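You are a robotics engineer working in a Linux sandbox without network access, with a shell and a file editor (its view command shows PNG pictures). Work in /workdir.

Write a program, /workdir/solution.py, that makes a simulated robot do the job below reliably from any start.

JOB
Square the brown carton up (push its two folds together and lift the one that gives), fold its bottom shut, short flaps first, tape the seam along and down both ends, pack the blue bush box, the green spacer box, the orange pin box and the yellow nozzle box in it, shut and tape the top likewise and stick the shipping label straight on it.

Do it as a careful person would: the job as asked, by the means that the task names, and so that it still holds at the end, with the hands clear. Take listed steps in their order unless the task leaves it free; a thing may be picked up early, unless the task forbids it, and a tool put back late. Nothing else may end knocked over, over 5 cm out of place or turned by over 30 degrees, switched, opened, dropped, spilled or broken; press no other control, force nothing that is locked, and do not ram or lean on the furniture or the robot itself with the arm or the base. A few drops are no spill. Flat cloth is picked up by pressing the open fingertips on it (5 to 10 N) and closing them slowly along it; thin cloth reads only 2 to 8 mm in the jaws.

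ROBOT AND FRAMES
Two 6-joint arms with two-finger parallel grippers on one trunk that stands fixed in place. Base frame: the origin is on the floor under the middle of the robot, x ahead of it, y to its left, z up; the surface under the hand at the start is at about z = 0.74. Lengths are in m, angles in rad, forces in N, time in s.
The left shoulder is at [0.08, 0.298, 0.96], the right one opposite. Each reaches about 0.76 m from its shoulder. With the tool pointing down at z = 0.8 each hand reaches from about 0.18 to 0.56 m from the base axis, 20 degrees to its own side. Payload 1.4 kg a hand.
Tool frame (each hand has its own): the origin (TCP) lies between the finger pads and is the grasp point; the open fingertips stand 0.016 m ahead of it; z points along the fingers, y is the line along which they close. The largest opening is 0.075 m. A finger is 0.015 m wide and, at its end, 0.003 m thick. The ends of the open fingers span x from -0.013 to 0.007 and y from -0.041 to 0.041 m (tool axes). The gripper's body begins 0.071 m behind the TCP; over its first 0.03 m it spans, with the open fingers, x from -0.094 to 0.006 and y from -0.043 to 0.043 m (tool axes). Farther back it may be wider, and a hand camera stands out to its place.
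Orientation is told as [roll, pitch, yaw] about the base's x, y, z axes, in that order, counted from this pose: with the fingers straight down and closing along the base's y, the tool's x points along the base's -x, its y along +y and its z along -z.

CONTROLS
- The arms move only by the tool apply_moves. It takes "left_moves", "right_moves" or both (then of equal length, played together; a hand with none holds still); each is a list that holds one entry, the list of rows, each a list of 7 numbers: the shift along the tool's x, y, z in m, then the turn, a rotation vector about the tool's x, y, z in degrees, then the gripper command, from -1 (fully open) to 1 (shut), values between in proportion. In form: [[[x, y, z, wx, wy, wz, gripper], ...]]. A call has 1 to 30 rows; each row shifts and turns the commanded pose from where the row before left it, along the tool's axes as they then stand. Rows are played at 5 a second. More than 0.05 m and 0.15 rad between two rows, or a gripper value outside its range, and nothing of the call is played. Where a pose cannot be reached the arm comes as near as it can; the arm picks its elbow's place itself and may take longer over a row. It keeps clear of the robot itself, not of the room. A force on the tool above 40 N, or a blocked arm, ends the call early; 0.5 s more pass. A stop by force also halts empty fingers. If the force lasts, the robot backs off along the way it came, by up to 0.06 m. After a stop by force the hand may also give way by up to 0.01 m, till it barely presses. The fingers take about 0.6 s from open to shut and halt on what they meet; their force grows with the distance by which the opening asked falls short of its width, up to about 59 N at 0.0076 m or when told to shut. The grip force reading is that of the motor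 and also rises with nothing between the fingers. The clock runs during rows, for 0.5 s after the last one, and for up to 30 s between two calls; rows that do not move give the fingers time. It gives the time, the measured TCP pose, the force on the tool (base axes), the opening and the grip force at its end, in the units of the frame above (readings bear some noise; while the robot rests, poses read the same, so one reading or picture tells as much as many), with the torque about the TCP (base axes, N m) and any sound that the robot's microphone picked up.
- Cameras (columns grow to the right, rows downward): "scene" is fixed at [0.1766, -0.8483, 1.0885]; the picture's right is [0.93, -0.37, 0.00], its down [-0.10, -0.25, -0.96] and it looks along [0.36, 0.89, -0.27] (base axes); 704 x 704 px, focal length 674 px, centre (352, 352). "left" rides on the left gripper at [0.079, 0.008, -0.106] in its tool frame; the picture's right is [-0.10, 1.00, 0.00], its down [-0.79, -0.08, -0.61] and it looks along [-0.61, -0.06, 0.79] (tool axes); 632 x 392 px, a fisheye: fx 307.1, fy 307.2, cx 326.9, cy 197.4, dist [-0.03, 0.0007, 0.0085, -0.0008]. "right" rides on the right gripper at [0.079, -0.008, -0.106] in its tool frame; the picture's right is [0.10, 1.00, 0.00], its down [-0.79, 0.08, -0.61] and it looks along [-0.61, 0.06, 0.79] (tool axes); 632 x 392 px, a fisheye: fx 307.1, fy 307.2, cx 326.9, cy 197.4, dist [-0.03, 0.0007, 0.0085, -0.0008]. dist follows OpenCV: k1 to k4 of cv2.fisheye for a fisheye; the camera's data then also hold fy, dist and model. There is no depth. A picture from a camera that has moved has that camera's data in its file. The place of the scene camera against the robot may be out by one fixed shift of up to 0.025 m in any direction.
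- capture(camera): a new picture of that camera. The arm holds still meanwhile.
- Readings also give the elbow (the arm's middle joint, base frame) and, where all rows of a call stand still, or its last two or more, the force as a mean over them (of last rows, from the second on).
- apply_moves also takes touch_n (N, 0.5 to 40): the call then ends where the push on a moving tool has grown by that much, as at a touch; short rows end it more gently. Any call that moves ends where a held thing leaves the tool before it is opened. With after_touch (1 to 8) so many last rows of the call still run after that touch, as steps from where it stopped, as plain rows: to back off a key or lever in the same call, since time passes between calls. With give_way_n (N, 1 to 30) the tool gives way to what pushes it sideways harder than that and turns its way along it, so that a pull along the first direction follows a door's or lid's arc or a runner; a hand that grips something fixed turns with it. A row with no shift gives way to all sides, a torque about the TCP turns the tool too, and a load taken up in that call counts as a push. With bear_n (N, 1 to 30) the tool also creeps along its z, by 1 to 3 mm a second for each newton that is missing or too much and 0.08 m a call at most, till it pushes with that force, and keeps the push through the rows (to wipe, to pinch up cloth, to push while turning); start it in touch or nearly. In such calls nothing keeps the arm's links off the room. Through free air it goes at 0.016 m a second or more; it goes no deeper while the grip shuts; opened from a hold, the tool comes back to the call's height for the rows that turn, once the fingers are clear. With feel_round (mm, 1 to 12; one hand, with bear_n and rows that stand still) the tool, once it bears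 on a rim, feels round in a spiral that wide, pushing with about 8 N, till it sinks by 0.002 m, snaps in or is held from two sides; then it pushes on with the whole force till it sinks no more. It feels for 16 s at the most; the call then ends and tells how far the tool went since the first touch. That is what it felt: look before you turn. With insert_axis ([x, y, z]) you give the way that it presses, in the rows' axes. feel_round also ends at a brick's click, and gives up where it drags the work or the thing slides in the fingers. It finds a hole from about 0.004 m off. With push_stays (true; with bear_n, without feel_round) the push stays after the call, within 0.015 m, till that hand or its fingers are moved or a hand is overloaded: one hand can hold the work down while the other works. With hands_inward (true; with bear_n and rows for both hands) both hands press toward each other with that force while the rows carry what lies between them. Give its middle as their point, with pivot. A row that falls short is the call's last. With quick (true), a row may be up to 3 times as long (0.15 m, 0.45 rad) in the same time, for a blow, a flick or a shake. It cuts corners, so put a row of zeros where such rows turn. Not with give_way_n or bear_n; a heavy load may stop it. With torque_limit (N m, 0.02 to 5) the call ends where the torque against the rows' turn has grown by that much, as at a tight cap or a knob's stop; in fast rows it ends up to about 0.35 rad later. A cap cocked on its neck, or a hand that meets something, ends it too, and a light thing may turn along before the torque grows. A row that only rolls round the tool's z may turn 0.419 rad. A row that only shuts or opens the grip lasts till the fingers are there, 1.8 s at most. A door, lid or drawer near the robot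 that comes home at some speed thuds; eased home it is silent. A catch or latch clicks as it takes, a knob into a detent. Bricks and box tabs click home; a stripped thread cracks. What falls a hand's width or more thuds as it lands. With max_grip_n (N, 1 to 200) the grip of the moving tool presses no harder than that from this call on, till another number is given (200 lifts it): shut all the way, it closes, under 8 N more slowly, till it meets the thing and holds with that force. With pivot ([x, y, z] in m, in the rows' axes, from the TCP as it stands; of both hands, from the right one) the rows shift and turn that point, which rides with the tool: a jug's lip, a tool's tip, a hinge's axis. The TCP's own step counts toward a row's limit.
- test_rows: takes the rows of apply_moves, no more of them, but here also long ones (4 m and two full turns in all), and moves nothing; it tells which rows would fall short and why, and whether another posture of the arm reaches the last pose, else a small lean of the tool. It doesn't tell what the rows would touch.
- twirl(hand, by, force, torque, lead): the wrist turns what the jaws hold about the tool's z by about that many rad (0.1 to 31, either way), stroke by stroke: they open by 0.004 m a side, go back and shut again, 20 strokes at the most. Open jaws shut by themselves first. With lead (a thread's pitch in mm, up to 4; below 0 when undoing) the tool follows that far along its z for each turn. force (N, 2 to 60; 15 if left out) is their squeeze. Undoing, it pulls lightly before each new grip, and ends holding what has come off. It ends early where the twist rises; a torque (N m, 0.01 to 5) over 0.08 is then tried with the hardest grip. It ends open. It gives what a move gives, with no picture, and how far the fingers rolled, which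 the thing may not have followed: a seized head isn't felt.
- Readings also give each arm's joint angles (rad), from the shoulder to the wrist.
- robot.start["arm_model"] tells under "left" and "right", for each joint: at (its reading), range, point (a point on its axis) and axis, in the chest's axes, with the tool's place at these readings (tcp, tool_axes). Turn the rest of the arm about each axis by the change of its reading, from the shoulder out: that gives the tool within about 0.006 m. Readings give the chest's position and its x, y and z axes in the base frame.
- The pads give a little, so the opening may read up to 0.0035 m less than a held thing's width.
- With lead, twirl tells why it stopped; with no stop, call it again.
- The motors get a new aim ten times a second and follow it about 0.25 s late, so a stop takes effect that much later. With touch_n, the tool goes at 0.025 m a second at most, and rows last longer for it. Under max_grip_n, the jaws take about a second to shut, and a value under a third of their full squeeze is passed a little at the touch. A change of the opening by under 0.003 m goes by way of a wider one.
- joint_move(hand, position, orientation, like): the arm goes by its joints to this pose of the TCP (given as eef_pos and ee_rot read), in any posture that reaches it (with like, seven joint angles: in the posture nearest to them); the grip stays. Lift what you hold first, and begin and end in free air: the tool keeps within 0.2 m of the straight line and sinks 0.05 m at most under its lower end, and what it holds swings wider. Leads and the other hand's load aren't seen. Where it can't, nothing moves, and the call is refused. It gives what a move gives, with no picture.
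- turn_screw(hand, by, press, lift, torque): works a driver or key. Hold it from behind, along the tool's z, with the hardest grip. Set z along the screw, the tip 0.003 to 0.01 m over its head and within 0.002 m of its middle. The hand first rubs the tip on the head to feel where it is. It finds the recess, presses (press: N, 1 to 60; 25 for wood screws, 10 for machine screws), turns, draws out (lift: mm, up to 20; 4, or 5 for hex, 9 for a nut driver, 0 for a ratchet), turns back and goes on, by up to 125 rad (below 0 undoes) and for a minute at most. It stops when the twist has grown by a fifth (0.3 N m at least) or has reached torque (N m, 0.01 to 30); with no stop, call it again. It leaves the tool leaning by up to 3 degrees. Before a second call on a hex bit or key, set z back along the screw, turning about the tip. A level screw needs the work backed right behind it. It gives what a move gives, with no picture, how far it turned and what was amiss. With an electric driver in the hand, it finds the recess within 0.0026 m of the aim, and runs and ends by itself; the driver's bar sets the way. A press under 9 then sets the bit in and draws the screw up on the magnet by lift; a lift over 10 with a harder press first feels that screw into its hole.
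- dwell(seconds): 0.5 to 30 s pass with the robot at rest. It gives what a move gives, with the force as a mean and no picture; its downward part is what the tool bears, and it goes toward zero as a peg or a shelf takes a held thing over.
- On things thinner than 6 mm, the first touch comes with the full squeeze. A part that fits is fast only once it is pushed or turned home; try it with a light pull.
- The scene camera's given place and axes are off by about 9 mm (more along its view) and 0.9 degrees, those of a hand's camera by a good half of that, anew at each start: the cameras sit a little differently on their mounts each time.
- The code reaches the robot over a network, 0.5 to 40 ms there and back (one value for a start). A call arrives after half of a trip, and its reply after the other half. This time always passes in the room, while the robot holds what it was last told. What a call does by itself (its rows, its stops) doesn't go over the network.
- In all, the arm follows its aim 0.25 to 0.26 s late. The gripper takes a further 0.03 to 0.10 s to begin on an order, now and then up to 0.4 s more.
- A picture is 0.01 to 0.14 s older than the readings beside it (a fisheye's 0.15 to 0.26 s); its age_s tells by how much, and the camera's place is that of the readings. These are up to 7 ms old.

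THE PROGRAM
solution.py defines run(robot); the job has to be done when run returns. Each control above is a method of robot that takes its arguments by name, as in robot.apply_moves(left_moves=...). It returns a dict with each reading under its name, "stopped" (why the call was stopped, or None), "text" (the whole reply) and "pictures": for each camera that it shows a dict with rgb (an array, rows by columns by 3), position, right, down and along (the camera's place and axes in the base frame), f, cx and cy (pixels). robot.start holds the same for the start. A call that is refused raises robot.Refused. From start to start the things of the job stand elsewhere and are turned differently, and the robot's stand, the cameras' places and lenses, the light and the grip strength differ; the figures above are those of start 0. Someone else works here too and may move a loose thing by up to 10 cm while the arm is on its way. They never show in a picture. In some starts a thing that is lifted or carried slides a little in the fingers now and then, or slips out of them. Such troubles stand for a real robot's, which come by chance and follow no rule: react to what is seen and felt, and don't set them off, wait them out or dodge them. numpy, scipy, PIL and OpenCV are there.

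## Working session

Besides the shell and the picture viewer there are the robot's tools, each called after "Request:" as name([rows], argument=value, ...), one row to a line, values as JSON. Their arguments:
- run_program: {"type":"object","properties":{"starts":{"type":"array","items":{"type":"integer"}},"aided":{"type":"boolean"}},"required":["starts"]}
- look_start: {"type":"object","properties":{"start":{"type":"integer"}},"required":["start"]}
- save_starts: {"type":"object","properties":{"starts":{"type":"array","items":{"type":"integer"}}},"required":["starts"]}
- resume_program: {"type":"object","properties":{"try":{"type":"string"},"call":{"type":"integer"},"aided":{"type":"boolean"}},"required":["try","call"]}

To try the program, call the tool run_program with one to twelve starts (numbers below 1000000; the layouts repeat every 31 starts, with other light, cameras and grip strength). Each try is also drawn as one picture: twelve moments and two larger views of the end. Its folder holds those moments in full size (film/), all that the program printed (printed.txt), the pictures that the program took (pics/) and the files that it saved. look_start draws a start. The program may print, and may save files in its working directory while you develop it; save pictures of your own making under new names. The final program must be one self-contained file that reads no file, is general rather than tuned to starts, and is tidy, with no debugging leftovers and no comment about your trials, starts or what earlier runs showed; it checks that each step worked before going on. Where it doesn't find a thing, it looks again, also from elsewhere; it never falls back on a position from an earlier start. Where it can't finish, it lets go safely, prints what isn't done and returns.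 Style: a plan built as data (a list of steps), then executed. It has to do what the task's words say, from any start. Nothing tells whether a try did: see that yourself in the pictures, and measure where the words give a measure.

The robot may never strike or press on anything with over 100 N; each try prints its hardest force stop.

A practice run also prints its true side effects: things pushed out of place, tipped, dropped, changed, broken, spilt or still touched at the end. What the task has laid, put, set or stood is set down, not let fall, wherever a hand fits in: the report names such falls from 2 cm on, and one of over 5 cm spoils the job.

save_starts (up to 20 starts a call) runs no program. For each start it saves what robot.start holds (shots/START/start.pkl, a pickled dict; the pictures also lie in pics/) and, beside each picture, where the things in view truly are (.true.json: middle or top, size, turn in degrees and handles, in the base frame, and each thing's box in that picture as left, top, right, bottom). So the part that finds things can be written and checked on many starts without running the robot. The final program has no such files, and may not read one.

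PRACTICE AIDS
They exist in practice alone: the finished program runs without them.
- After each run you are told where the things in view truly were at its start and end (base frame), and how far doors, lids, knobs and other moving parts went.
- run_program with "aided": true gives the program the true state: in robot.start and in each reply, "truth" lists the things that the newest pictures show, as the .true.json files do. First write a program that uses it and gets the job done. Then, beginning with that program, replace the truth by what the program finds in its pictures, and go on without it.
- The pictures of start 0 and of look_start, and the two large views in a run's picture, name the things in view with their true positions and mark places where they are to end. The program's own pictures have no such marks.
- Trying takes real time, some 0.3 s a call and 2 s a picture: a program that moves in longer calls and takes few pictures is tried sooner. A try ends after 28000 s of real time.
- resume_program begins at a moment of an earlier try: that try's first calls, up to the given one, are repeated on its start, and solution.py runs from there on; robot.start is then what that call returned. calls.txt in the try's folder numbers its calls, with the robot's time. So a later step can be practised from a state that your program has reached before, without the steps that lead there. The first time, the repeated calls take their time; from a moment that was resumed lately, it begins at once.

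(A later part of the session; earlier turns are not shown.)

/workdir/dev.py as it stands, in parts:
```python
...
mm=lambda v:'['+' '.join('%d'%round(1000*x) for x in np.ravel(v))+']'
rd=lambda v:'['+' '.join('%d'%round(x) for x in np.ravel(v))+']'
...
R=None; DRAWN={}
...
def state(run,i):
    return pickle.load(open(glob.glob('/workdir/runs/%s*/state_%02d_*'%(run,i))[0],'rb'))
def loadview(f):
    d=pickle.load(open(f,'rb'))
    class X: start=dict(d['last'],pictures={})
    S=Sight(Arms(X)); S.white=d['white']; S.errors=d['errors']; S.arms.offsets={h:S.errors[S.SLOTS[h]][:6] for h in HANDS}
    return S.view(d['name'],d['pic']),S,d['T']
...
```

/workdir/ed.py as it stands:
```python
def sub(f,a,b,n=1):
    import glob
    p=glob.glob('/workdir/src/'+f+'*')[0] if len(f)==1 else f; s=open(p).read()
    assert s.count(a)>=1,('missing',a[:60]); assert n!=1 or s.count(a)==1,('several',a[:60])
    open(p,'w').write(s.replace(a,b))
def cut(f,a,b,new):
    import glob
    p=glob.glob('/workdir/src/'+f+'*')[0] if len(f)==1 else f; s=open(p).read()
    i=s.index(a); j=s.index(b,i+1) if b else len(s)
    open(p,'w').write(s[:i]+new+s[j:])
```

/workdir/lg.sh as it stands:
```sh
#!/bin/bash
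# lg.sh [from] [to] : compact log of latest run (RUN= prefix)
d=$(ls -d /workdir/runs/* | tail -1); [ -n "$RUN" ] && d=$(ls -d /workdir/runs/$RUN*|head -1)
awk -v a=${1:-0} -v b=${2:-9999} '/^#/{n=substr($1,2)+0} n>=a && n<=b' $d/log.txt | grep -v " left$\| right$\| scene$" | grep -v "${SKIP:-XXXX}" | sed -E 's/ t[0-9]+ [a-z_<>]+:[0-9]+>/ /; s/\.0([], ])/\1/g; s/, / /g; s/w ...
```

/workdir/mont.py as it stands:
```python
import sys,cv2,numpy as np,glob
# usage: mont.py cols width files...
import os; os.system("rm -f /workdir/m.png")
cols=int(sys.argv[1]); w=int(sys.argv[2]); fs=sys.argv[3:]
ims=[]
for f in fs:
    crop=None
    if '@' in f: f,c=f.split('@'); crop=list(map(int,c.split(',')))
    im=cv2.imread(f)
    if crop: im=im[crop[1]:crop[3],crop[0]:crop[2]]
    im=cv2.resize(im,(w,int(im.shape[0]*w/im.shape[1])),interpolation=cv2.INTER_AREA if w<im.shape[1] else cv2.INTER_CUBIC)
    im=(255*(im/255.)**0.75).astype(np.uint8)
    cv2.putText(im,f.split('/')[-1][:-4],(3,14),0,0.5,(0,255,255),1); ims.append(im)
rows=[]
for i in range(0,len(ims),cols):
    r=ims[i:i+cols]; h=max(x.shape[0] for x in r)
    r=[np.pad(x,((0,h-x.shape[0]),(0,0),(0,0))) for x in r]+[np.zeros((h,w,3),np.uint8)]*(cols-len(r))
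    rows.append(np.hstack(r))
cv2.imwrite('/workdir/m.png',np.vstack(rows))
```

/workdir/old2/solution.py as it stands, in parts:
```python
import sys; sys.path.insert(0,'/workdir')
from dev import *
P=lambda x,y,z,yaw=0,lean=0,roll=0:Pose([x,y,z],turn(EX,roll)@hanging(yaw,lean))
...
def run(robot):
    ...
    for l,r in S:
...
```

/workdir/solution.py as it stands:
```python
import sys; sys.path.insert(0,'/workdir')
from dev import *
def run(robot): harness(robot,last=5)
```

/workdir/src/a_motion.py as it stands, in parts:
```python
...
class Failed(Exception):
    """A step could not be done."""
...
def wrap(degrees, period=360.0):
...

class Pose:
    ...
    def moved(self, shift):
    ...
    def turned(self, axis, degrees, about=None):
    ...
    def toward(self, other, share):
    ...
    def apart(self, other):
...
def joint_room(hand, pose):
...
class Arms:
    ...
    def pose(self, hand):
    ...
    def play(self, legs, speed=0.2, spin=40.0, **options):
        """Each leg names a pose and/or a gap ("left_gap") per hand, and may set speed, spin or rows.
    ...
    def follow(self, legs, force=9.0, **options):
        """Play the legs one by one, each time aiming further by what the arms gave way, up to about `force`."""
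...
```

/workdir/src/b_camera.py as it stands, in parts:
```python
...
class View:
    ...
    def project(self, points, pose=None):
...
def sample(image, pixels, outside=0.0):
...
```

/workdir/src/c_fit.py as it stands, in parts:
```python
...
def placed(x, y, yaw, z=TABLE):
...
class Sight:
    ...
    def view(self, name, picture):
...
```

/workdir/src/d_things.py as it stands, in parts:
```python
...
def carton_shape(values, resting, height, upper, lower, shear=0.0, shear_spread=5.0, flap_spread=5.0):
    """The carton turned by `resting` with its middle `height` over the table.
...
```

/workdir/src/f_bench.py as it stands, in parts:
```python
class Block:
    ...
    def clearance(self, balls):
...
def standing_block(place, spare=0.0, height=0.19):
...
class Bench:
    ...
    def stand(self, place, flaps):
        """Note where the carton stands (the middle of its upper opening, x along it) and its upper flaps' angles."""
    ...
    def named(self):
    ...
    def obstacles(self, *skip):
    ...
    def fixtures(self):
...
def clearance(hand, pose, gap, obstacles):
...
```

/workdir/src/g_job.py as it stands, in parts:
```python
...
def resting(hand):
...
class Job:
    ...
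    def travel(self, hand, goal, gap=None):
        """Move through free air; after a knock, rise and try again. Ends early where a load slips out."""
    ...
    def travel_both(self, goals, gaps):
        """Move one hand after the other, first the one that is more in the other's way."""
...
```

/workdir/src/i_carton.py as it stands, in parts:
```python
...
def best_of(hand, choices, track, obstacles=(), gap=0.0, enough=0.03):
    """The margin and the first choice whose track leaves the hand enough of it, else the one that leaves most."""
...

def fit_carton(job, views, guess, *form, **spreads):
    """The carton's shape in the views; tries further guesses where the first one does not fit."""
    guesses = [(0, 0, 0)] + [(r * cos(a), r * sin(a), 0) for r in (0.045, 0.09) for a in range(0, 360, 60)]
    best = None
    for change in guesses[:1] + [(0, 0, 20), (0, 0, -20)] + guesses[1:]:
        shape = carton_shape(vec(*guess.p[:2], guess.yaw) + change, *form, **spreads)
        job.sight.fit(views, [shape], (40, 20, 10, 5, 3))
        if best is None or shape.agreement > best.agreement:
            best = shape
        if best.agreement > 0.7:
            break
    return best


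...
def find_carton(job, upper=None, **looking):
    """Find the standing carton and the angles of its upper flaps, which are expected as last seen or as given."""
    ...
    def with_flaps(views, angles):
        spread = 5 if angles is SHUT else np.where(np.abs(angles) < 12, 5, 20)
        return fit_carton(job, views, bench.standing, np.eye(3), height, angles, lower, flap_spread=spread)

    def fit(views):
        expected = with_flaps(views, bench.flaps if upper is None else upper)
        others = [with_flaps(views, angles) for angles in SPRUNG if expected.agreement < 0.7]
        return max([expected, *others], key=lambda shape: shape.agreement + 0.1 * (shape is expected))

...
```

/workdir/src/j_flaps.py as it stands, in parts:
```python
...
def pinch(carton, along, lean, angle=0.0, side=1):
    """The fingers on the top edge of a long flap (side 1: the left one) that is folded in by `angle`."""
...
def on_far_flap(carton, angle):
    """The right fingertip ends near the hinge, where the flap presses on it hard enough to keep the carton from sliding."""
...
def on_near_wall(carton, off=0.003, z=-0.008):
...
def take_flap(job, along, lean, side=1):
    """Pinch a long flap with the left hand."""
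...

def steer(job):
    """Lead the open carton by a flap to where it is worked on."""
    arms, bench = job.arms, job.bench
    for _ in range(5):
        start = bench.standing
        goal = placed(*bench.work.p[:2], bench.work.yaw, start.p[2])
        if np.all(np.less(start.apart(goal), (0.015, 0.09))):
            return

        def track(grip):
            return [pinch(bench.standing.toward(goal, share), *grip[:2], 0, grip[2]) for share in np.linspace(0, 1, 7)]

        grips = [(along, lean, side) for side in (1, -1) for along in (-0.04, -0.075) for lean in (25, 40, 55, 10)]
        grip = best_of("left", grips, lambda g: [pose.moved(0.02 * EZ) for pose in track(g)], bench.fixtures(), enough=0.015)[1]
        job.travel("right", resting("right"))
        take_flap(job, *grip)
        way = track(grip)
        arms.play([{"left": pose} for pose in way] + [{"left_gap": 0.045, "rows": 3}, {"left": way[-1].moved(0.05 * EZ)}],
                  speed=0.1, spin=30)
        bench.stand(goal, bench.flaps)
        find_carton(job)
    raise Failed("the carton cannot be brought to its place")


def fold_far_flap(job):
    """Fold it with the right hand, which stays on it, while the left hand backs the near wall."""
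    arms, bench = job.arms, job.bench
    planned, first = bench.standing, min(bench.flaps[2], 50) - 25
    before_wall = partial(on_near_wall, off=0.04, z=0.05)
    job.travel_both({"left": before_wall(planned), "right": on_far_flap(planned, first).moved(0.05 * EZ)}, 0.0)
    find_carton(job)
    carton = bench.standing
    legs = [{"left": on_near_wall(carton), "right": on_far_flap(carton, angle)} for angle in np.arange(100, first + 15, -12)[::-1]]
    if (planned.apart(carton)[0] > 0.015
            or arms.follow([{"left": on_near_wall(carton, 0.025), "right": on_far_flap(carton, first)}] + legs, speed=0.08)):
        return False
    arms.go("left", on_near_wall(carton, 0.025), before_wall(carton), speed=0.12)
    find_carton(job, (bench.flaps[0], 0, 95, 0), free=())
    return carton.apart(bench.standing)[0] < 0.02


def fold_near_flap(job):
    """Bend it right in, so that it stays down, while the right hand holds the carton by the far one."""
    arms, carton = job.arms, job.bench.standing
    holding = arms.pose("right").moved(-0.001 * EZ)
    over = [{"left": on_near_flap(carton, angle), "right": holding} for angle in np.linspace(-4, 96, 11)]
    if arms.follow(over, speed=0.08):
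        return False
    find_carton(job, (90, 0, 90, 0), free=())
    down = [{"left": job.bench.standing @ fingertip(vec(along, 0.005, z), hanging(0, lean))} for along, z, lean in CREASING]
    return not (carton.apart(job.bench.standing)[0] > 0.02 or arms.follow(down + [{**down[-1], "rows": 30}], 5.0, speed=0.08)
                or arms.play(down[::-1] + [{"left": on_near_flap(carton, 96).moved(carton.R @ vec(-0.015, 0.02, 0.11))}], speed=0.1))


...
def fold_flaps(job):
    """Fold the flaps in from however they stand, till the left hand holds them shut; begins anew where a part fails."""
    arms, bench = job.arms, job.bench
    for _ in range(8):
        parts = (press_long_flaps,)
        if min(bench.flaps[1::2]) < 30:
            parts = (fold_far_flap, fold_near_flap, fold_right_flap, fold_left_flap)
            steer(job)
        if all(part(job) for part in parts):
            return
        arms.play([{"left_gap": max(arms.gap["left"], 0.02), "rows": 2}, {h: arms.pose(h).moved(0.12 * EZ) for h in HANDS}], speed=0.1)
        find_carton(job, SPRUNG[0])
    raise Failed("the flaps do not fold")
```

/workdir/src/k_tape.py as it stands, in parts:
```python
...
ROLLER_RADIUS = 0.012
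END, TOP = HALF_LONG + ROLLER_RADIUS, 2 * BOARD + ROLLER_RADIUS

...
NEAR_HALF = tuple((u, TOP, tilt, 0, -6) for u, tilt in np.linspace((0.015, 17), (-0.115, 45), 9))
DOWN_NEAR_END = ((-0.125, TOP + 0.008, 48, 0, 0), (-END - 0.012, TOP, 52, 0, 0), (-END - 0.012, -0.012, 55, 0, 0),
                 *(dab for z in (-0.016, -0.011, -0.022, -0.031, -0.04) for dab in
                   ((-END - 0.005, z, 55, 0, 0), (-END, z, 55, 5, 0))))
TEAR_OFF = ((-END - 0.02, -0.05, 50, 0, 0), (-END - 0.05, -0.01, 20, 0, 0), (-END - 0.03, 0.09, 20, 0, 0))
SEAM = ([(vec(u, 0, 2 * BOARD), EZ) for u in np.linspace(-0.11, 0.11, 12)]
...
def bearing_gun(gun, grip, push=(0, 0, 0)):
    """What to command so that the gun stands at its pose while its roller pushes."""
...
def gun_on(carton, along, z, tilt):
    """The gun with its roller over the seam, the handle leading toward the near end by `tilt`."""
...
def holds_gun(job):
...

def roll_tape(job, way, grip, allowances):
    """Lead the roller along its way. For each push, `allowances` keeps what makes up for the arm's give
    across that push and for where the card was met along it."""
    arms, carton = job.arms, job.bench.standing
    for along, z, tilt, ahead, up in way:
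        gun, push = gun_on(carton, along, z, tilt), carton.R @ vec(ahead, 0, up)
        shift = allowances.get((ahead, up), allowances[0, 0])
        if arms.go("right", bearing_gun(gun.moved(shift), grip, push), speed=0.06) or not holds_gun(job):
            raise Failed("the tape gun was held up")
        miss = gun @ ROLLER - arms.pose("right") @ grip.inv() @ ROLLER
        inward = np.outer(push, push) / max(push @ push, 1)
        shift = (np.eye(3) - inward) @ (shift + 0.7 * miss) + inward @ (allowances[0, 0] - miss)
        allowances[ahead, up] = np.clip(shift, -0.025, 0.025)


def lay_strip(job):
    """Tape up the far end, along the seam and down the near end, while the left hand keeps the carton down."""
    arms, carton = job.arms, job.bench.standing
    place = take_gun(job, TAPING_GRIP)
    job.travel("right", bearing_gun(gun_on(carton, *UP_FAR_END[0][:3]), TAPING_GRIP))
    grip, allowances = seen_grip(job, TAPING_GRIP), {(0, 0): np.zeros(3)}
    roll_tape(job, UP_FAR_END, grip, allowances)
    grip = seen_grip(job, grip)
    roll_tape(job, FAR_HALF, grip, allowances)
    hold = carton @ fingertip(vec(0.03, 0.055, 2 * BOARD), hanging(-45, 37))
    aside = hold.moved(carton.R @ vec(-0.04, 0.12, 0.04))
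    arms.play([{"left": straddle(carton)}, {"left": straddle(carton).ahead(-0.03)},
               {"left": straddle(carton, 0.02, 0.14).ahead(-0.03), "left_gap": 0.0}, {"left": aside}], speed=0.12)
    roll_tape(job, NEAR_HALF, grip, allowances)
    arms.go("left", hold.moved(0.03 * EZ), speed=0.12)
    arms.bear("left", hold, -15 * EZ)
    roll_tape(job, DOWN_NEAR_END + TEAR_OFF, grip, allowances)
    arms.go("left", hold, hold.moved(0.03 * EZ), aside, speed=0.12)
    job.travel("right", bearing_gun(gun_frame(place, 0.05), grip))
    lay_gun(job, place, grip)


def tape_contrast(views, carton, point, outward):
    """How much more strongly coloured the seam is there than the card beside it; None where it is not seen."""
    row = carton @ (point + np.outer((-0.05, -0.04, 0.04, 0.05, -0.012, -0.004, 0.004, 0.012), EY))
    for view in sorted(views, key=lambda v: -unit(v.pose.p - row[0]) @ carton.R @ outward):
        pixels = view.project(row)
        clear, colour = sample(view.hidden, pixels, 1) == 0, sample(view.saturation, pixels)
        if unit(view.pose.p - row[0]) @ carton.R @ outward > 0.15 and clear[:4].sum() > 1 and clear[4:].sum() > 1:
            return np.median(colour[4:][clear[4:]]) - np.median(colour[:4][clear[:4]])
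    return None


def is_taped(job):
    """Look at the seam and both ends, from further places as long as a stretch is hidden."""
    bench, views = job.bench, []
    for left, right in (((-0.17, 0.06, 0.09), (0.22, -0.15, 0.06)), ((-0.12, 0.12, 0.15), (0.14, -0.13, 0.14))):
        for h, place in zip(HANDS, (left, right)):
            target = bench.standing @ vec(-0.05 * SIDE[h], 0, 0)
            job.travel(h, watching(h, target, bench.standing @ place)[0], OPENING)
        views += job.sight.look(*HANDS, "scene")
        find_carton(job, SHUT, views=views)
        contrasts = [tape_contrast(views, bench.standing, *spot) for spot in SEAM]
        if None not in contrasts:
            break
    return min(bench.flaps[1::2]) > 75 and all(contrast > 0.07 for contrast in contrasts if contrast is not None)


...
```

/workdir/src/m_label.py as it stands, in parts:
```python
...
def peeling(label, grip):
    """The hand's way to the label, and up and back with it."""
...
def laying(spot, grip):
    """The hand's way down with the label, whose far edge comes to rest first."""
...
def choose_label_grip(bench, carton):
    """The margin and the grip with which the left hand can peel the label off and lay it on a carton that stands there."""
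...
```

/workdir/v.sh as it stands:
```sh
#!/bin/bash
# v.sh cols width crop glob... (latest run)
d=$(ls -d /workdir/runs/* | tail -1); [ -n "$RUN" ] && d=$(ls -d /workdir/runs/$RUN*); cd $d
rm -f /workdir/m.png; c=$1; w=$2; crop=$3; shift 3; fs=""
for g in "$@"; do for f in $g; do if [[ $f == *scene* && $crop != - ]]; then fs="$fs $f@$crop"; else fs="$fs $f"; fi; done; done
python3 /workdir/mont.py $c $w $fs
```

```bash
cd /workdir && cat > t.py <<'E'
from dev import *
import re
B=TABLE+HALF_TUBE+HINGE; U=TABLE+HALF_SHUT+HINGE
for run in sorted(glob.glob('runs/083*'))+sorted(glob.glob('runs/080*')):
    L=open(run+'/log.txt').read().split('\n'); top=False
    for i,l in enumerate(L):
        if l.startswith('== 14'): top=True
        if l.endswith('contrast'):
            f=[x for x in L[:i] if 'fit card' in x][-1]; n=[float(x) for x in re.findall(r'-?[\d.]+',f)[:3]]; c=int([x for x in L[:i] if x.endswith(' left')][-1].split()[0][1:])
            K=placed(n[0]/1000,n[1]/1000,n[2],U if top else B); o=run[5:]+' %d '%c
            for call,end in((c,-1),(c+1,1)):
                v,S,T=loadview(run+'/v%03d.pkl'%call)
                for z in(-.008,-.023,-.038)+(-.075,)*(not top and end>0):
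                    px=v.project(K@(vec(end*HALF_LONG,0,z)+np.outer((-0.05, -0.04, 0.04, 0.05, -0.012, -0.004, 0.004, 0.012),EY)))
                    s=sample(v.saturation,px); ch=s*sample(v.value,px)
                    o+=' %.2f/%.2f'%(np.median(s[4:])-np.median(s[:4]),np.median(ch[4:])/np.median(ch[:4]))
                o+=' |'
            print(o)
E
python3 t.py; cat src/m_label.py
```

```text
083_start35 277  0.43/1.96 0.42/1.97 0.42/2.03 | 0.25/1.76 0.24/1.70 0.24/1.63 0.01/1.00 |
083_start35 532  0.42/1.74 0.39/1.78 0.35/1.80 | 0.20/1.56 0.17/1.49 0.12/1.42 |
083_start36 273  0.45/1.97 0.42/2.04 0.40/2.03 | 0.26/1.75 0.25/1.68 0.26/1.71 0.00/0.99 |
083_start37 337  0.46/1.99 0.45/1.97 0.12/1.27 | 0.19/1.78 0.07/1.41 0.03/1.27 0.02/1.04 |
083_start37 422  0.45/1.95 0.43/2.07 0.01/1.04 | 0.15/1.61 0.04/1.37 -0.02/1.19 -0.02/0.98 |
083_start37 507  0.43/2.07 0.41/2.07 0.41/2.02 | 0.31/1.94 0.20/1.66 0.08/1.39 -0.01/0.98 |
083_start37 792  0.42/1.81 0.00/0.91 0.04/1.07 | 0.17/1.51 0.13/1.46 0.12/1.44 |
083_start37 877  0.40/1.82 -0.01/0.94 0.14/1.30 | 0.18/1.54 0.14/1.45 0.10/1.42 |
083_start37 962  0.39/1.74 0.37/1.87 0.32/2.02 | 0.20/1.59 0.17/1.51 0.13/1.47 |
083_start45 276  0.44/2.03 0.41/1.89 0.44/1.93 | 0.27/1.78 0.23/1.65 0.20/1.63 0.00/1.01 |
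083_start45 539  0.35/1.65 0.35/1.51 0.26/1.76 | 0.19/1.58 0.17/1.49 0.11/1.44 |
083_start46 369  0.45/2.07 0.42/2.01 0.43/1.96 | 0.26/1.75 0.24/1.68 0.23/1.65 -0.00/0.98 |
083_start46 641  0.42/1.73 0.39/1.71 0.36/1.90 | 0.18/1.56 0.17/1.54 0.13/1.48 |
083_start53 300  0.45/1.88 0.43/1.95 0.43/2.18 | 0.32/1.86 0.27/1.77 0.27/1.71 0.01/1.01 |
083_start53 563  0.45/1.79 0.41/1.81 0.41/2.00 | 0.20/1.62 0.16/1.52 0.11/1.46 |
080_start35 271  0.43/2.11 0.44/2.02 0.42/2.00 | 0.28/1.77 0.22/1.61 0.26/1.68 0.01/0.99 |
080_start35 526  0.42/1.77 0.41/1.83 0.34/1.84 | 0.21/1.56 0.20/1.56 0.10/1.42 |
080_start52 279  0.43/1.83 0.42/1.93 0.41/1.98 | 0.20/1.60 0.16/1.52 0.14/1.47 0.00/1.00 |
080_start52 535  0.34/1.71 0.31/1.74 0.21/1.59 | 0.13/1.47 0.11/1.42 0.12/1.46 |
080_start53 294  0.46/1.97 0.45/1.92 0.43/2.15 | -0.00/1.00 0.30/1.81 0.31/1.83 0.00/1.01 |
080_start53 370  0.42/1.69 0.48/1.93 0.42/2.11 | -0.01/0.99 0.31/1.84 0.30/1.83 -0.00/0.99 |
080_start53 446  0.47/1.79 0.45/1.96 0.41/2.09 | -0.01/0.99 0.32/1.82 0.29/1.77 -0.01/1.00 |


LABEL_BITE, LABEL_GAP = 0.012, 0.03
LABEL_FREE = LABEL[1] - LABEL[0] - LABEL_BITE
LABEL_SPOT = Pose((0, -0.04, 2 * BOARD - 0.001))


def label_grip(roll, skew, across):
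    """The fingers on the label's free end, in the label's axes; their pads bend it without twisting it."""
    return fingertip(vec(LABEL[0] + LABEL_BITE, across, 0), turn(EY, 22 + 0.1 * abs(skew)) @ hanging(skew, 90) @ turn(EZ, roll))


def peeling(label, grip):
    """The hand's way to the label, and up and back with it."""
    return [label @ grip.moved(vec(x, 0, z))
            for x, z in ((-0.04, 0.014), (-0.02, 0.004), (0, 0.003), (0.004, 0.03), (0.02, 0.07), (0.02, 0.11), (-0.03, 0.12))]


def laying(spot, grip):
    """The hand's way down with the label, whose far edge comes to rest first."""
    return [spot @ grip.moved(vec(LABEL_FREE * (1 - cos(angle)), 0, LABEL_FREE * sin(angle) + above))
            for angle, above in ((42, 0.025), (42, 0), (30, 0), (18, 0), (4, 0))]


def on_label(spot, along, across=0.0, above=0.0):
    return spot @ fingertip(vec(along, across, above), hanging(90, 10))


def lookout(carton):
    return watching("right", carton @ LABEL_SPOT.p, carton @ vec(0.09, -0.15, 0.15))[0]


def lying_label(job, views, guess, leeway):
    """Where a flat label lies, its height within about `leeway` of the guess; None where there is none."""
    shape = Shape(lambda v: placed(*v) @ rectangle(*LABEL), [("white", quads(0, 1))],
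                  (*guess.p[:2], guess.yaw, guess.p[2]), (*LOOSE, leeway))
    job.sight.fit(views, [shape], (20, 10, 5, 3))
    return placed(*shape.values) if shape.agreement > 0.6 else None


def label_slip(job, views, grip):
    """How the label, which droops from the left hand, has shifted and turned about the fingertips."""
    def slid(v):
        return placed(*v[:3], 0).moved(grip @ TIP) @ Pose(-(grip @ TIP))

    def build(v):
        slopes = np.array([(cos(angle), 0, -sin(angle)) for angle in vec(0.2, 0.75, 1, 1.1) * v[3]])
        spine = np.cumsum(np.vstack([LABEL[0] * EX, slopes * LABEL[1] / 2]), axis=0)
        return grip.inv() @ slid(v) @ np.vstack([spine + y * EY for y in LABEL[2:]])

    faces = [(i, i + 1, i + 6, i + 5) for i in range(4)]
    shape = Shape(build, [("white", faces)], (0, 0, 0, 30), (0.008, 0.008, 10, 10), "left")
    job.sight.fit(views, [shape], (25, 12, 6, 3))
    return slid(shape.values) if shape.agreement > 0.45 and shape.doubt[2] < 1.5 else Pose()


def choose_label_grip(bench, carton):
    """The margin and the grip with which the left hand can peel the label off and lay it on a carton that stands there."""
    others = bench.obstacles("label", "carton")

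    def room(grip):
        ways = ((peeling(bench.feeder.moved(FEEDER[5] * EZ), grip), LABEL_GAP, others + [standing_block(carton, 0, 2 * HALF_SHUT)]),
                (laying(carton @ LABEL_SPOT, grip), 0.0, others))
        return min(margin("left", pose, gap, obstacles) for way, gap, obstacles in ways for pose in way)

    grips = (label_grip(roll, skew, across - 0.0004 * skew) for across in (0, 0.012, -0.012)
             for skew in (0, -15, 15, -30, 30, -45, 45, -60) for roll in (90, -90) if abs(across - 0.0004 * skew) < 0.026)
    return first_good(((room(grip), grip) for grip in grips), 0.015)


def drag_carton(job, goal):
    """Slide the shut carton along with the right hand's fingertips pressed on its top."""
    arms, bench = job.arms, job.bench
    touch = fingertip(2 * BOARD * EZ, hanging(35, 8))
    job.travel("right", (bench.standing @ touch).moved(0.07 * EZ), OPENING)
    find_carton(job, SHUT)
    start = bench.standing
    arms.go("right", (start @ touch).moved(0.02 * EZ))
    met = start.inv() @ arms.bear("right", start @ touch, -10 * EZ)
    pull = 4 * (goal.p - start.p) / max(start.apart(goal)[0], 0.04) - 10 * EZ
    arms.go("right", *(loaded("right", start.toward(goal, share) @ met, pull) for share in np.linspace(0, 1, 6)),
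            loaded("right", goal @ met, -5 * EZ), goal @ met, (goal @ met).moved(0.11 * EZ), speed=0.07, spin=25)
    bench.stand(goal, SHUT)
    find_carton(job, SHUT)


def clear_way_to_label(job):
    """Slide the carton aside, if the left hand needs its room to get at the label."""
    bench = job.bench
    places = [placed(bench.work.p[0], bench.work.p[1] - shift, bench.work.yaw - angle, bench.standing.p[2])
              for angle in (0, 16, 32) for shift in (0.04, 0.08, 0.12, 0.15)]
    for _ in range(3):
        now = choose_label_grip(bench, bench.standing)[0]
        if now > 0.007:
            return
        free = (p for p in places if min(thing.clearance(standing_block(p).rim()) for thing in bench.fixtures()) > 0.03)
        room, goal = first_good(((choose_label_grip(bench, place)[0], place) for place in free), 0.015)
        if room > now + 0.004:
            drag_carton(job, goal)


def take_label(job):
    """Pinch the label's free end and peel it off the feeder; returns how it sits in the left hand."""
    arms, bench = job.arms, job.bench
    for _ in range(5):
        job.go_and_see("left", bench.feeder.p + FEEDER[5] * EZ, 0.26)
        bench.feeder = job.find("feeder", "left", bench.feeder)
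        clear_way_to_label(job)
        job.travel("right", lookout(bench.standing).moved(-0.08 * EY), OPENING)
        label, grip = bench.feeder.moved(FEEDER[5] * EZ), choose_label_grip(bench, bench.standing)[1]
        job.travel("left", peeling(label, grip)[-1], LABEL_GAP)
        label = lying_label(job, job.sight.look("left"), label, 0.006)
        if not label:
            continue
        way = peeling(label, grip)
        arms.go("left", way[0], speed=0.12)
        arms.play([{"left": way[1]}, {"left": way[2]}, {"left_gap": 0.0, "rows": 5}], speed=0.06)
        if arms.width("left") < 0.002:
            arms.go("left", *way[3:], speed=0.05)
            if not lying_label(job, job.sight.look("left"), label, 0.003):
                return grip
        arms.play([{"left_gap": LABEL_GAP, "rows": 3}, {"left": way[0]}], speed=0.06)
    raise Failed("the label cannot be taken")


def stick_label(job):
    """Lay the label along one top flap, hold it down while the left hand lets go, and press it on all over."""
    arms, bench = job.arms, job.bench
    grip = take_label(job)
    job.travel("left", laying(bench.standing @ LABEL_SPOT, grip)[0].moved(0.02 * EZ))
    arms.play([{"left": laying(bench.standing @ LABEL_SPOT, grip)[0], "right": lookout(bench.standing)}], speed=0.1)
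    views = job.sight.look("right", "scene")
    find_carton(job, SHUT, views=views, free=("right",))
    spot = bench.standing @ LABEL_SPOT
    way = laying(spot, label_slip(job, views, grip).inv() @ grip)
    arms.go("left", *way, speed=0.05)
    arms.go("right", on_label(spot, 0.045, 0, 0.03), gap=0.0)
    met = arms.bear("right", on_label(spot, 0.045), -7 * EZ)
    spot = spot.moved(met.p - on_label(spot, 0.045).p)

    def dab(*at):
        return [on_label(spot, *at, 0.012), *[loaded("right", on_label(spot, *at), -9 * EZ)] * 3, on_label(spot, *at, 0.012)]

    arms.go("right", dab(0.045)[-1], *dab(0.02)[:-1], speed=0.08)
    arms.play([{"left_gap": 0.012, "rows": 3}, {"left": way[-1].moved(spot.R @ vec(-0.03, 0, 0.003)), "speed": 0.03},
               {"left": way[-1].moved(spot.R @ vec(-0.06, 0.04, 0.06))}])
    job.travel("left", resting("left"), OPENING)
    arms.play([{"right": dab(0.02)[-1]}, {"right_gap": 0.049, "rows": 3}])
    arms.go("right", *(pose for at in product((0.02, 0, -0.02), (0, -0.026, 0.026)) for pose in dab(*at)), speed=0.08)
    arms.go("right", lookout(bench.standing), gap=OPENING)
    views = job.sight.look("right", "scene")
    find_carton(job, SHUT, views=views)
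    label = lying_label(job, views, bench.standing @ LABEL_SPOT, 0.002)
    if not label or abs(wrap(label.yaw - bench.standing.yaw)) > 5:
        raise Failed("the label does not lie straight on the carton")


def stand_clear(job):
    """Put down what is still held, and take both hands out of the way."""
    arms, bench = job.arms, job.bench
    if bench.gun_home and not bench.gun and holds_gun(job):
        job.travel("right", bearing_gun(gun_frame(bench.gun_taken[0], 0.05), bench.gun_taken[1]))
        lay_gun(job, *bench.gun_taken)
    for h in HANDS:
        if job.loads[h] is not None and not job.has_lost(h):
            arms.go(h, arms.aim(h).moved((TABLE + 0.03 - arms.aim(h).p[2]) * EZ), touch_n=10)
        job.loads[h] = None
        arms.play([{h + "_gap": min(OPENING, arms.width(h) + 0.015), "rows": 3}])
        job.travel(h, resting(h), OPENING)
```

```bash
cd /workdir && cat > e.py <<'E'
from ed import *
cut('k','DOWN_NEAR_END =','TEAR_OFF =','''DOWN_NEAR_END = ((-0.125, TOP + 0.012, 48, 0, 0), (-END - 0.028, TOP + 0.004, 52, 0, 0), (-END - 0.028, -0.014, 55, 0, 0),
                 (-END - 0.016, -0.016, 55, 0, 0), (-END, -0.016, 55, 2.5, 0),
                 *(dab for z in (-0.016, -0.011, -0.022, -0.031, -0.04) for dab in
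                   ((-END - 0.005, z, 55, 0, 0), (-END, z, 55, 5, 0))))
''')
cut('k','def roll_tape','def lay_strip','''def roll_tape(job, way, grip, allowances):
    """Lead the roller along its way. For each push, `allowances` keeps what makes up for the arm's give
    across that push and for where the card was met along it."""
    arms, carton, early = job.arms, job.bench.standing, np.zeros(3)
    for along, z, tilt, ahead, up in way:
        gun, push = gun_on(carton, along, z, tilt).moved(early), carton.R @ vec(ahead, 0, up)
        shift = allowances.get((ahead, up), allowances[0, 0])
        if arms.go("right", bearing_gun(gun.moved(shift), grip, push), speed=0.06) or not holds_gun(job):
            raise Failed("the tape gun was held up")
        miss = gun @ ROLLER - arms.pose("right") @ grip.inv() @ ROLLER
        inward = np.outer(push, push) / max(push @ push, 1)
        shift = (np.eye(3) - inward) @ (shift + 0.7 * miss) + inward @ (allowances[0, 0] - miss)
        allowances[ahead, up] = np.clip(shift, -0.025, 0.025)
        if ahead == FEELING and miss @ push > 0:
            early = -inward @ miss


''')
sub('k',"(-END, -0.016, 55, 2.5, 0)","(-END, -0.016, 55, FEELING, 0)")
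sub('k',"END, TOP = HALF_LONG","FEELING = 2.5\nEND, TOP = HALF_LONG")
sub('k',"    across that push and for where the card was met along it.","    across that push and for where the card was met along it. Card that is felt early shifts the rest of the way.")
sub('k','"""How much more strongly coloured the seam is there than','"""How many times as strongly coloured the seam is there as')
sub('k',"sample(view.saturation, pixels)","sample(view.saturation * view.value, pixels)")
sub('k',"np.median(colour[4:][clear[4:]]) - np.median(colour[:4][clear[:4]])","np.median(colour[4:][clear[4:]]) / max(np.median(colour[:4][clear[:4]]), 0.01)")
sub('k',"contrast > 0.07","contrast > 1.15")
# shear
sub('i',"angles, lower, flap_spread=spread)","angles, lower, bench.shear, 8.0, spread)")
sub('i',"for angles in SPRUNG if expected.agreement < 0.7]","for angles in (OPEN, *SPRUNG) if expected.agreement < 0.76]")
sub('i',"def fit_carton(job, views, guess, *form, **spreads):","def fit_carton(job, views, guess, *form, **spreads):")
cut('j','def steer','def fold_near_flap','''def steer(job):
    """Lead the open carton by a flap to where it is worked on, turning it too far by what its end walls lag."""
    arms, bench = job.arms, job.bench
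    for attempt in range(6):
        start = bench.standing
        goal = placed(*bench.work.p[:2], bench.work.yaw, start.p[2])
        if np.all(np.less(start.apart(goal), (0.015, 0.09))) and abs(bench.shear) < 6 + 2 * attempt:
            return
        lag = np.clip(bench.shear + 0.11 * wrap(goal.yaw - start.yaw), -8, 14) * (not bench.bottom_down)

        def track(grip):
            places = [bench.standing.toward(goal.turned(EZ, lag), share) for share in np.linspace(0, 1, 7)]
            return [pinch(place, *grip[:2], 0, grip[2]) for place in places + [goal]]

        grips = [(along, lean, side) for side in (1, -1) for along in (-0.04, -0.075) for lean in (25, 40, 55, 10)]
        grip = best_of("left", grips, lambda g: [pose.moved(0.02 * EZ) for pose in track(g)], bench.fixtures(), enough=0.015)[1]
        job.travel("right", resting("right"))
        take_flap(job, *grip)
        way = track(grip)
        arms.play([{"left": pose} for pose in way] + [{"left_gap": 0.045, "rows": 3}, {"left": way[-1].moved(0.05 * EZ)}],
                  speed=0.1, spin=30)
        bench.stand(goal, bench.flaps)
        find_carton(job)
    raise Failed("the carton cannot be brought to its place")


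def fold_far_flap(job):
    """Fold it with the right hand, which stays on it, while the left hand backs the near wall."""
    arms, bench = job.arms, job.bench
    planned, before_wall = bench.standing, partial(on_near_wall, off=0.04, z=0.05)
    job.travel_both({"left": before_wall(planned), "right": on_far_flap(planned, -25).moved(0.05 * EZ)}, 0.0)
    find_carton(job)
    carton = bench.standing
    legs = [{"left": on_near_wall(carton), "right": on_far_flap(carton, angle)} for angle in range(-8, 101, 12)]
    if (planned.apart(carton)[0] > 0.02
            or arms.follow([{"left": on_near_wall(carton, 0.025), "right": on_far_flap(carton, -25)}] + legs, speed=0.08)):
        return False
    arms.go("left", on_near_wall(carton, 0.025), before_wall(carton), speed=0.12)
    find_carton(job, (bench.flaps[0], 0, 95, 0), free=())
    return carton.apart(bench.standing)[0] < 0.02


''')
sub('j','''        arms.play([{"left_gap": max(arms.gap["left"], 0.02), "rows": 2}, {h: arms.pose(h).moved(0.12 * EZ) for h in HANDS}], speed=0.1)
''','''        arms.play([{"left_gap": max(arms.gap["left"], 0.02), "rows": 2}])
        for h in HANDS:
            arms.go(h, arms.pose(h).moved((bench.standing.p[2] + 0.105 - (arms.pose(h) @ TIP)[2]) * EZ), speed=0.1)
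''')
sub('i','''    guesses = [(0, 0, 0)] + [(r * cos(a), r * sin(a), 0) for r in (0.045, 0.09) for a in range(0, 360, 60)]
    best = None
    for change in guesses[:1] + [(0, 0, 20), (0, 0, -20)] + guesses[1:]:
        shape = carton_shape(vec(*guess.p[:2], guess.yaw) + change, *form, **spreads)
''','''    shifts = [(r * cos(a), r * sin(a), 0) for r in (0.045, 0.09) for a in range(0, 360, 60)]
    best = None
    for change in [(0, 0, 0), (0, 0, 20), (0, 0, -20)] + shifts:
        shape = carton_shape(vec(*guess.p[:2], guess.yaw) + change, *form, **spreads)
''')
E
python3 e.py; RUN=083_start37 W=200 ./lg.sh 972 1010 | sed -E 's/ [a-z]+f=-?[0-9]+//g; s/ rw=[0-9]+//'; grep -c . runs/083_start37/log.txt; grep "fit white" runs/083_start37/log.txt
```

```text
#972 :88 |r [451 -593 771] F[-2 0 1] w21.7 c[394 -227 792] t90
#973 :89 |r [427 -592 854] F[-1 2 0] w49.8 c[394 -227 792] t90
   fit red [410 -595] [1] a0.91 n108
#975 t1462 :3 c[394 -227 792] t90
== 16 stick the label on
#976 :78 |l [439 86 902] F[-3 1 0] w75 c[394 -227 792] t90
   fit dark [623 -26] [29] a0.63 n99
   fit dark [623 -26] [29] a0.64 n100
#978 :78 |r [428 -148 931] F[-4 -2 -1] w74.8 c[394 -227 792] t90
   fit card [426 -149] [-23 2 90 88 90 88 90 90 90 90] a0.90 n460
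#982 :78 |r [427 -144 883] F[1 0 1] w74.8 c[394 -227 792] t90
#983 :79 |r [427 -145 862] F[-1 -1 5] w74.8 c[394 -227 792] t90
#984 :79 |r [426 -144 860] F[1 -2 15] w74.5 c[394 -227 792] t90
#985 :81 |r [411 -194 969] F[-3 0 -1] w74.8 c[383 -263 792] t90
   fit card [418 -188] [-26 2 90 87 90 87 90 90 90 90] a0.89 n489
#989 :78 |r [418 -183 933] F[1 -1 2] w74.8 c[383 -263 792] t90
   fit card [418 -187] [-26 2 90 88 90 87 90 90 90 90] a0.90 n474
#993 :78 |r [418 -182 885] F[1 0 1] w74.8 c[383 -263 792] t90
#994 :79 |r [417 -182 862] F[-3 -1 4] w74.7 c[383 -263 792] t90
#995 :79 |r [417 -182 861] F[0 0 12] w74.5 c[383 -263 792] t90
#996 :81 |r [412 -194 969] F[-3 -1 -2] w74.8 c[383 -263 792] t90
   fit card [418 -188] [-26 2 90 87 90 87 90 90 90 90] a0.89 n490
#1000 :78 |r [419 -184 934] F[0 0 2] w74.8 c[383 -263 792] t90
   fit card [418 -187] [-26 2 90 88 85 87 90 90 90 90] a0.89 n497
#1004 :78 |r [418 -182 884] F[0 0 2] w74.8 c[383 -263 792] t90
#1005 :79 |r [417 -182 862] F[3 0 6] w74.7 c[383 -263 792] t90
#1006 :79 |r [417 -182 860] F[2 0 15] w74.7 c[383 -263 792] t90
#1007 :81 |r [412 -194 968] F[-1 0 -2] w74.8 c[383 -263 792] t90
   fit card [418 -188] [-26 2 90 87 90 87 90 90 90 90] a0.90 n487
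1240
   fit white [622 -32] [27.0, 1.0] a0.53 n31
   fit white [621 -27] [24.0, 1.0] a0.37 n33
   fit white [622 -26] [25.0, 1.0] a0.37 n33
   fit white [625 -35] [27.0, 1.0] a0.51 n32
   fit white [619 -27] [25.0, 1.0] a0.33 n34
```

```bash
cd /workdir && grep -B1 "fit white" runs/083_start37/log.txt | cut -c1-60 | grep "^#"; grep "fit white" runs/083_start{35,45,46,53}/log.txt runs/080*/log.txt | cut -c5-; n=$(grep -B1 "fit white" runs/083_start37/log.txt | grep -o "^#[0-9]*" | tr -d '#' | head -2); RUN=083_start37 ./v.sh 2 800 - $(for i in $n; do echo o${i}_left.png; done)
```

```text
#1013 t1505 stick_label:129>take_label:112 left
#1018 t1515 stick_label:129>take_label:112 left
#1023 t1523 stick_label:129>take_label:112 left
#1061 t1569 stick_label:129>take_label:112 left
#1066 t1579 stick_label:129>take_label:112 left
/083_start35/log.txt:   fit white [618 35] [-30.0, 1.0] a0.89 n59
/083_start35/log.txt:   fit white [2 -11] [-0.219, 41.214] a0.67 n61
/083_start35/log.txt:   fit white [385 -148] [-30.0, 1.0] a0.93 n68
/083_start45/log.txt:   fit white [632 117] [27.0, 1.0] a0.77 n65
/083_start45/log.txt:   fit white [3 -10] [0.101, 39.769] a0.73 n65
/083_start45/log.txt:   fit white [398 -151] [-25.0, 1.0] a0.94 n73
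/083_start46/log.txt:   fit white [641 62] [-32.0, 1.0] a0.67 n49
/083_start46/log.txt:   fit white [-1 -15] [0.878, 43.483] a0.71 n67
/083_start46/log.txt:   fit white [398 -141] [-30.0, 1.0] a0.94 n75
/083_start53/log.txt:   fit white [724 84] [-5.0, 1.0] a0.85 n61
/083_start53/log.txt:   fit white [1 -6] [0.859, 38.823] a0.68 n52
/083_start53/log.txt:   fit white [452 -106] [-29.0, 1.0] a0.93 n69
/080_start35/log.txt:   fit white [616 34] [-30.0, 1.0] a0.71 n58
/080_start35/log.txt:   fit white [629 15] [-29.0, 1.0] a0.32 n51
/080_start35/log.txt:   fit white [-4 -7] [11.957, 41.851] a0.64 n48
/080_start35/log.txt:   fit white [393 -169] [-37.0, 1.0] a0.94 n72
/080_start52/log.txt:   fit white [565 112] [2.0, 1.0] a0.81 n64
/080_start52/log.txt:   fit white [3 -8] [-1.37, 40.16] a0.71 n79
/080_start52/log.txt:   fit white [410 -148] [-28.0, 1.0] a0.94 n85
```

View /workdir/m.png

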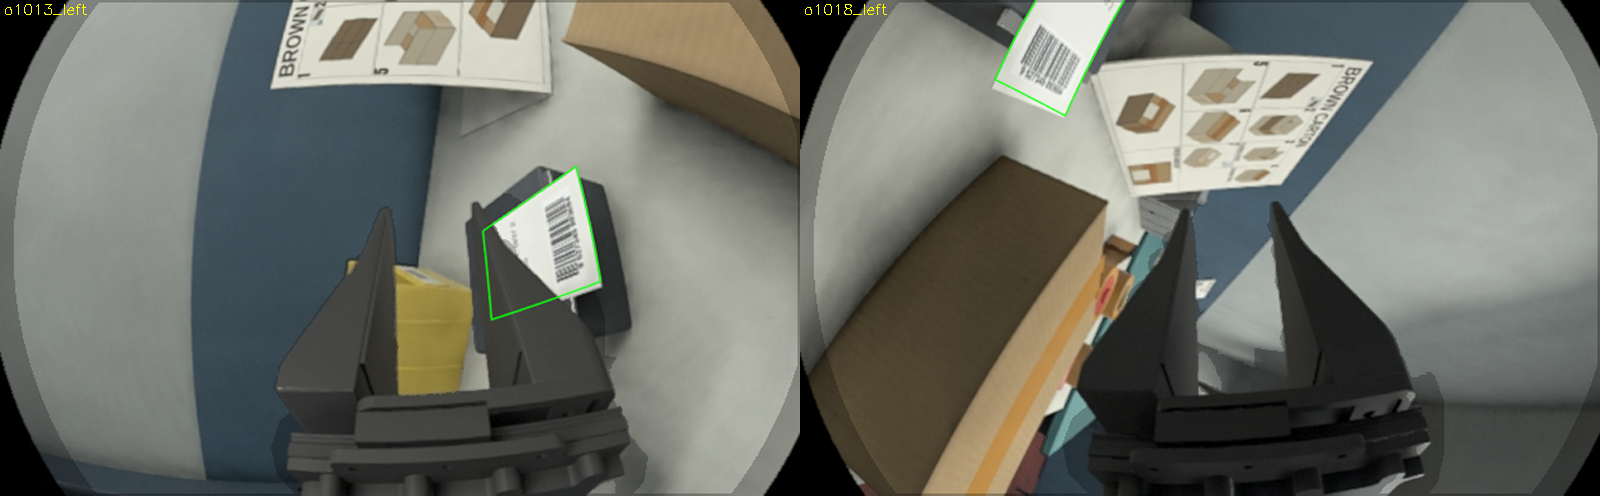

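```bash
cd /workdir && cat > t.py <<'E'
from dev import *
job=state('083_start37',16)[0]; B=job.bench
print(mm(B.work.p),B.work.yaw,mm(B.feeder.p),B.feeder.yaw,B.edge,mm(B.gun.p))
for angle in (0,16,32):
    for shift in (0,.04,.08,.12,.15):
        p=placed(B.work.p[0],B.work.p[1]-shift,B.work.yaw-angle,B.standing.p[2])
        r,g=choose_label_grip(B,p)
        fr=min((t.clearance(standing_block(p).rim()),n) for n,t in B.named().items() if t and n not in('table','carton',*BOXES))
        pe=peeling(B.feeder.moved(FEEDER[5]*EZ),g); la=laying(p@LABEL_SPOT,g); ob=B.obstacles('label','carton')
        print(angle,shift,'%.3f %s'%fr,'%.3f'%r,rd(g.R[:,2]*100),rd(g.R[:,1]*100),'J',rd([100*joint_room('left',x) for x in pe+la]),'C',mm([clearance('left',x,LABEL_GAP,ob+[standing_block(p,0,2*HALF_SHUT)]) for x in pe]),mm([clearance('left',x,0,ob) for x in la]))
E
python3 t.py
```

```text
[410 -120 740] -28.0 [619 -26 740] 26.35598216475801 0.2595 [410 -595 740]
0 0 0.058 feeder 0.008 [44 -87 -23] [-47 0 -88] J [8 9 10 10 11 11 9 41 41 41 41 40] C [27 25 12 15 36 50 50] [50 50 50 50 50]
0 0.04 0.078 feeder 0.008 [44 -87 -23] [-47 0 -88] J [8 9 10 10 11 11 9 36 36 36 36 36] C [36 28 12 15 36 50 50] [50 50 50 50 50]
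0 0.08 0.094 stand 0.021 [44 -87 -23] [47 0 88] J [45 45 47 55 68 80 78 71 71 72 70 62] C [23 36 21 27 40 50 50] [50 50 50 50 50]
0 0.12 0.094 stand 0.022 [63 -71 -32] [45 0 89] J [72 70 72 79 91 93 97 73 73 73 74 74] C [32 37 22 27 50 50 50] [50 50 50 50 50]
0 0.15 0.094 stand 0.022 [89 -26 -39] [40 0 92] J [57 60 62 63 57 49 58 80 80 80 81 81] C [25 26 22 25 50 50 50] [50 50 50 50 36]
16 0 0.079 feeder 0.008 [44 -87 -23] [-47 0 -88] J [8 9 10 10 11 11 9 31 31 31 30 30] C [21 23 12 15 36 50 50] [50 50 50 50 50]
16 0.04 0.095 stand 0.008 [44 -87 -23] [-47 0 -88] J [8 9 10 10 11 11 9 36 36 36 36 36] C [35 25 12 15 36 50 50] [50 50 50 50 50]
16 0.08 0.095 stand 0.008 [44 -87 -23] [-47 0 -88] J [8 9 10 10 11 11 9 41 41 41 41 41] C [37 28 12 15 36 50 50] [50 50 50 50 50]
16 0.12 0.095 stand 0.021 [44 -87 -23] [47 0 88] J [45 45 47 55 68 80 78 53 53 53 53 54] C [30 36 21 27 40 50 50] [50 50 50 50 50]
16 0.15 0.095 stand 0.022 [78 -50 -37] [42 0 91] J [82 86 89 90 93 93 84 62 62 62 62 62] C [23 36 22 26 50 50 50] [50 50 50 50 50]
32 0 0.100 label -0.010 [44 -87 -23] [-47 0 -88] J [8 9 10 10 11 11 9 -10 -5 9 19 20] C [-1 9 15 17 39 50 50] [50 50 50 48 23]
32 0.04 0.107 stand 0.002 [63 -71 -32] [-45 0 -89] J [7 8 9 10 11 11 7 40 40 40 39 39] C [2 20 19 24 50 50 50] [50 50 50 50 50]
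32 0.08 0.107 stand 0.007 [63 -71 -32] [-45 0 -89] J [7 8 9 10 11 11 7 45 45 44 44 43] C [26 28 19 24 50 50 50] [50 50 50 50 50]
32 0.12 0.107 stand 0.007 [63 -71 -32] [-45 0 -89] J [7 8 9 10 11 11 7 36 40 48 48 48] C [42 32 19 24 50 50 50] [50 50 50 50 50]
32 0.15 0.107 stand 0.013 [44 -87 -23] [47 0 88] J [48 48 51 58 71 83 81 16 16 14 14 13] C [31 36 21 27 50 50 50] [50 50 50 50 50]
```

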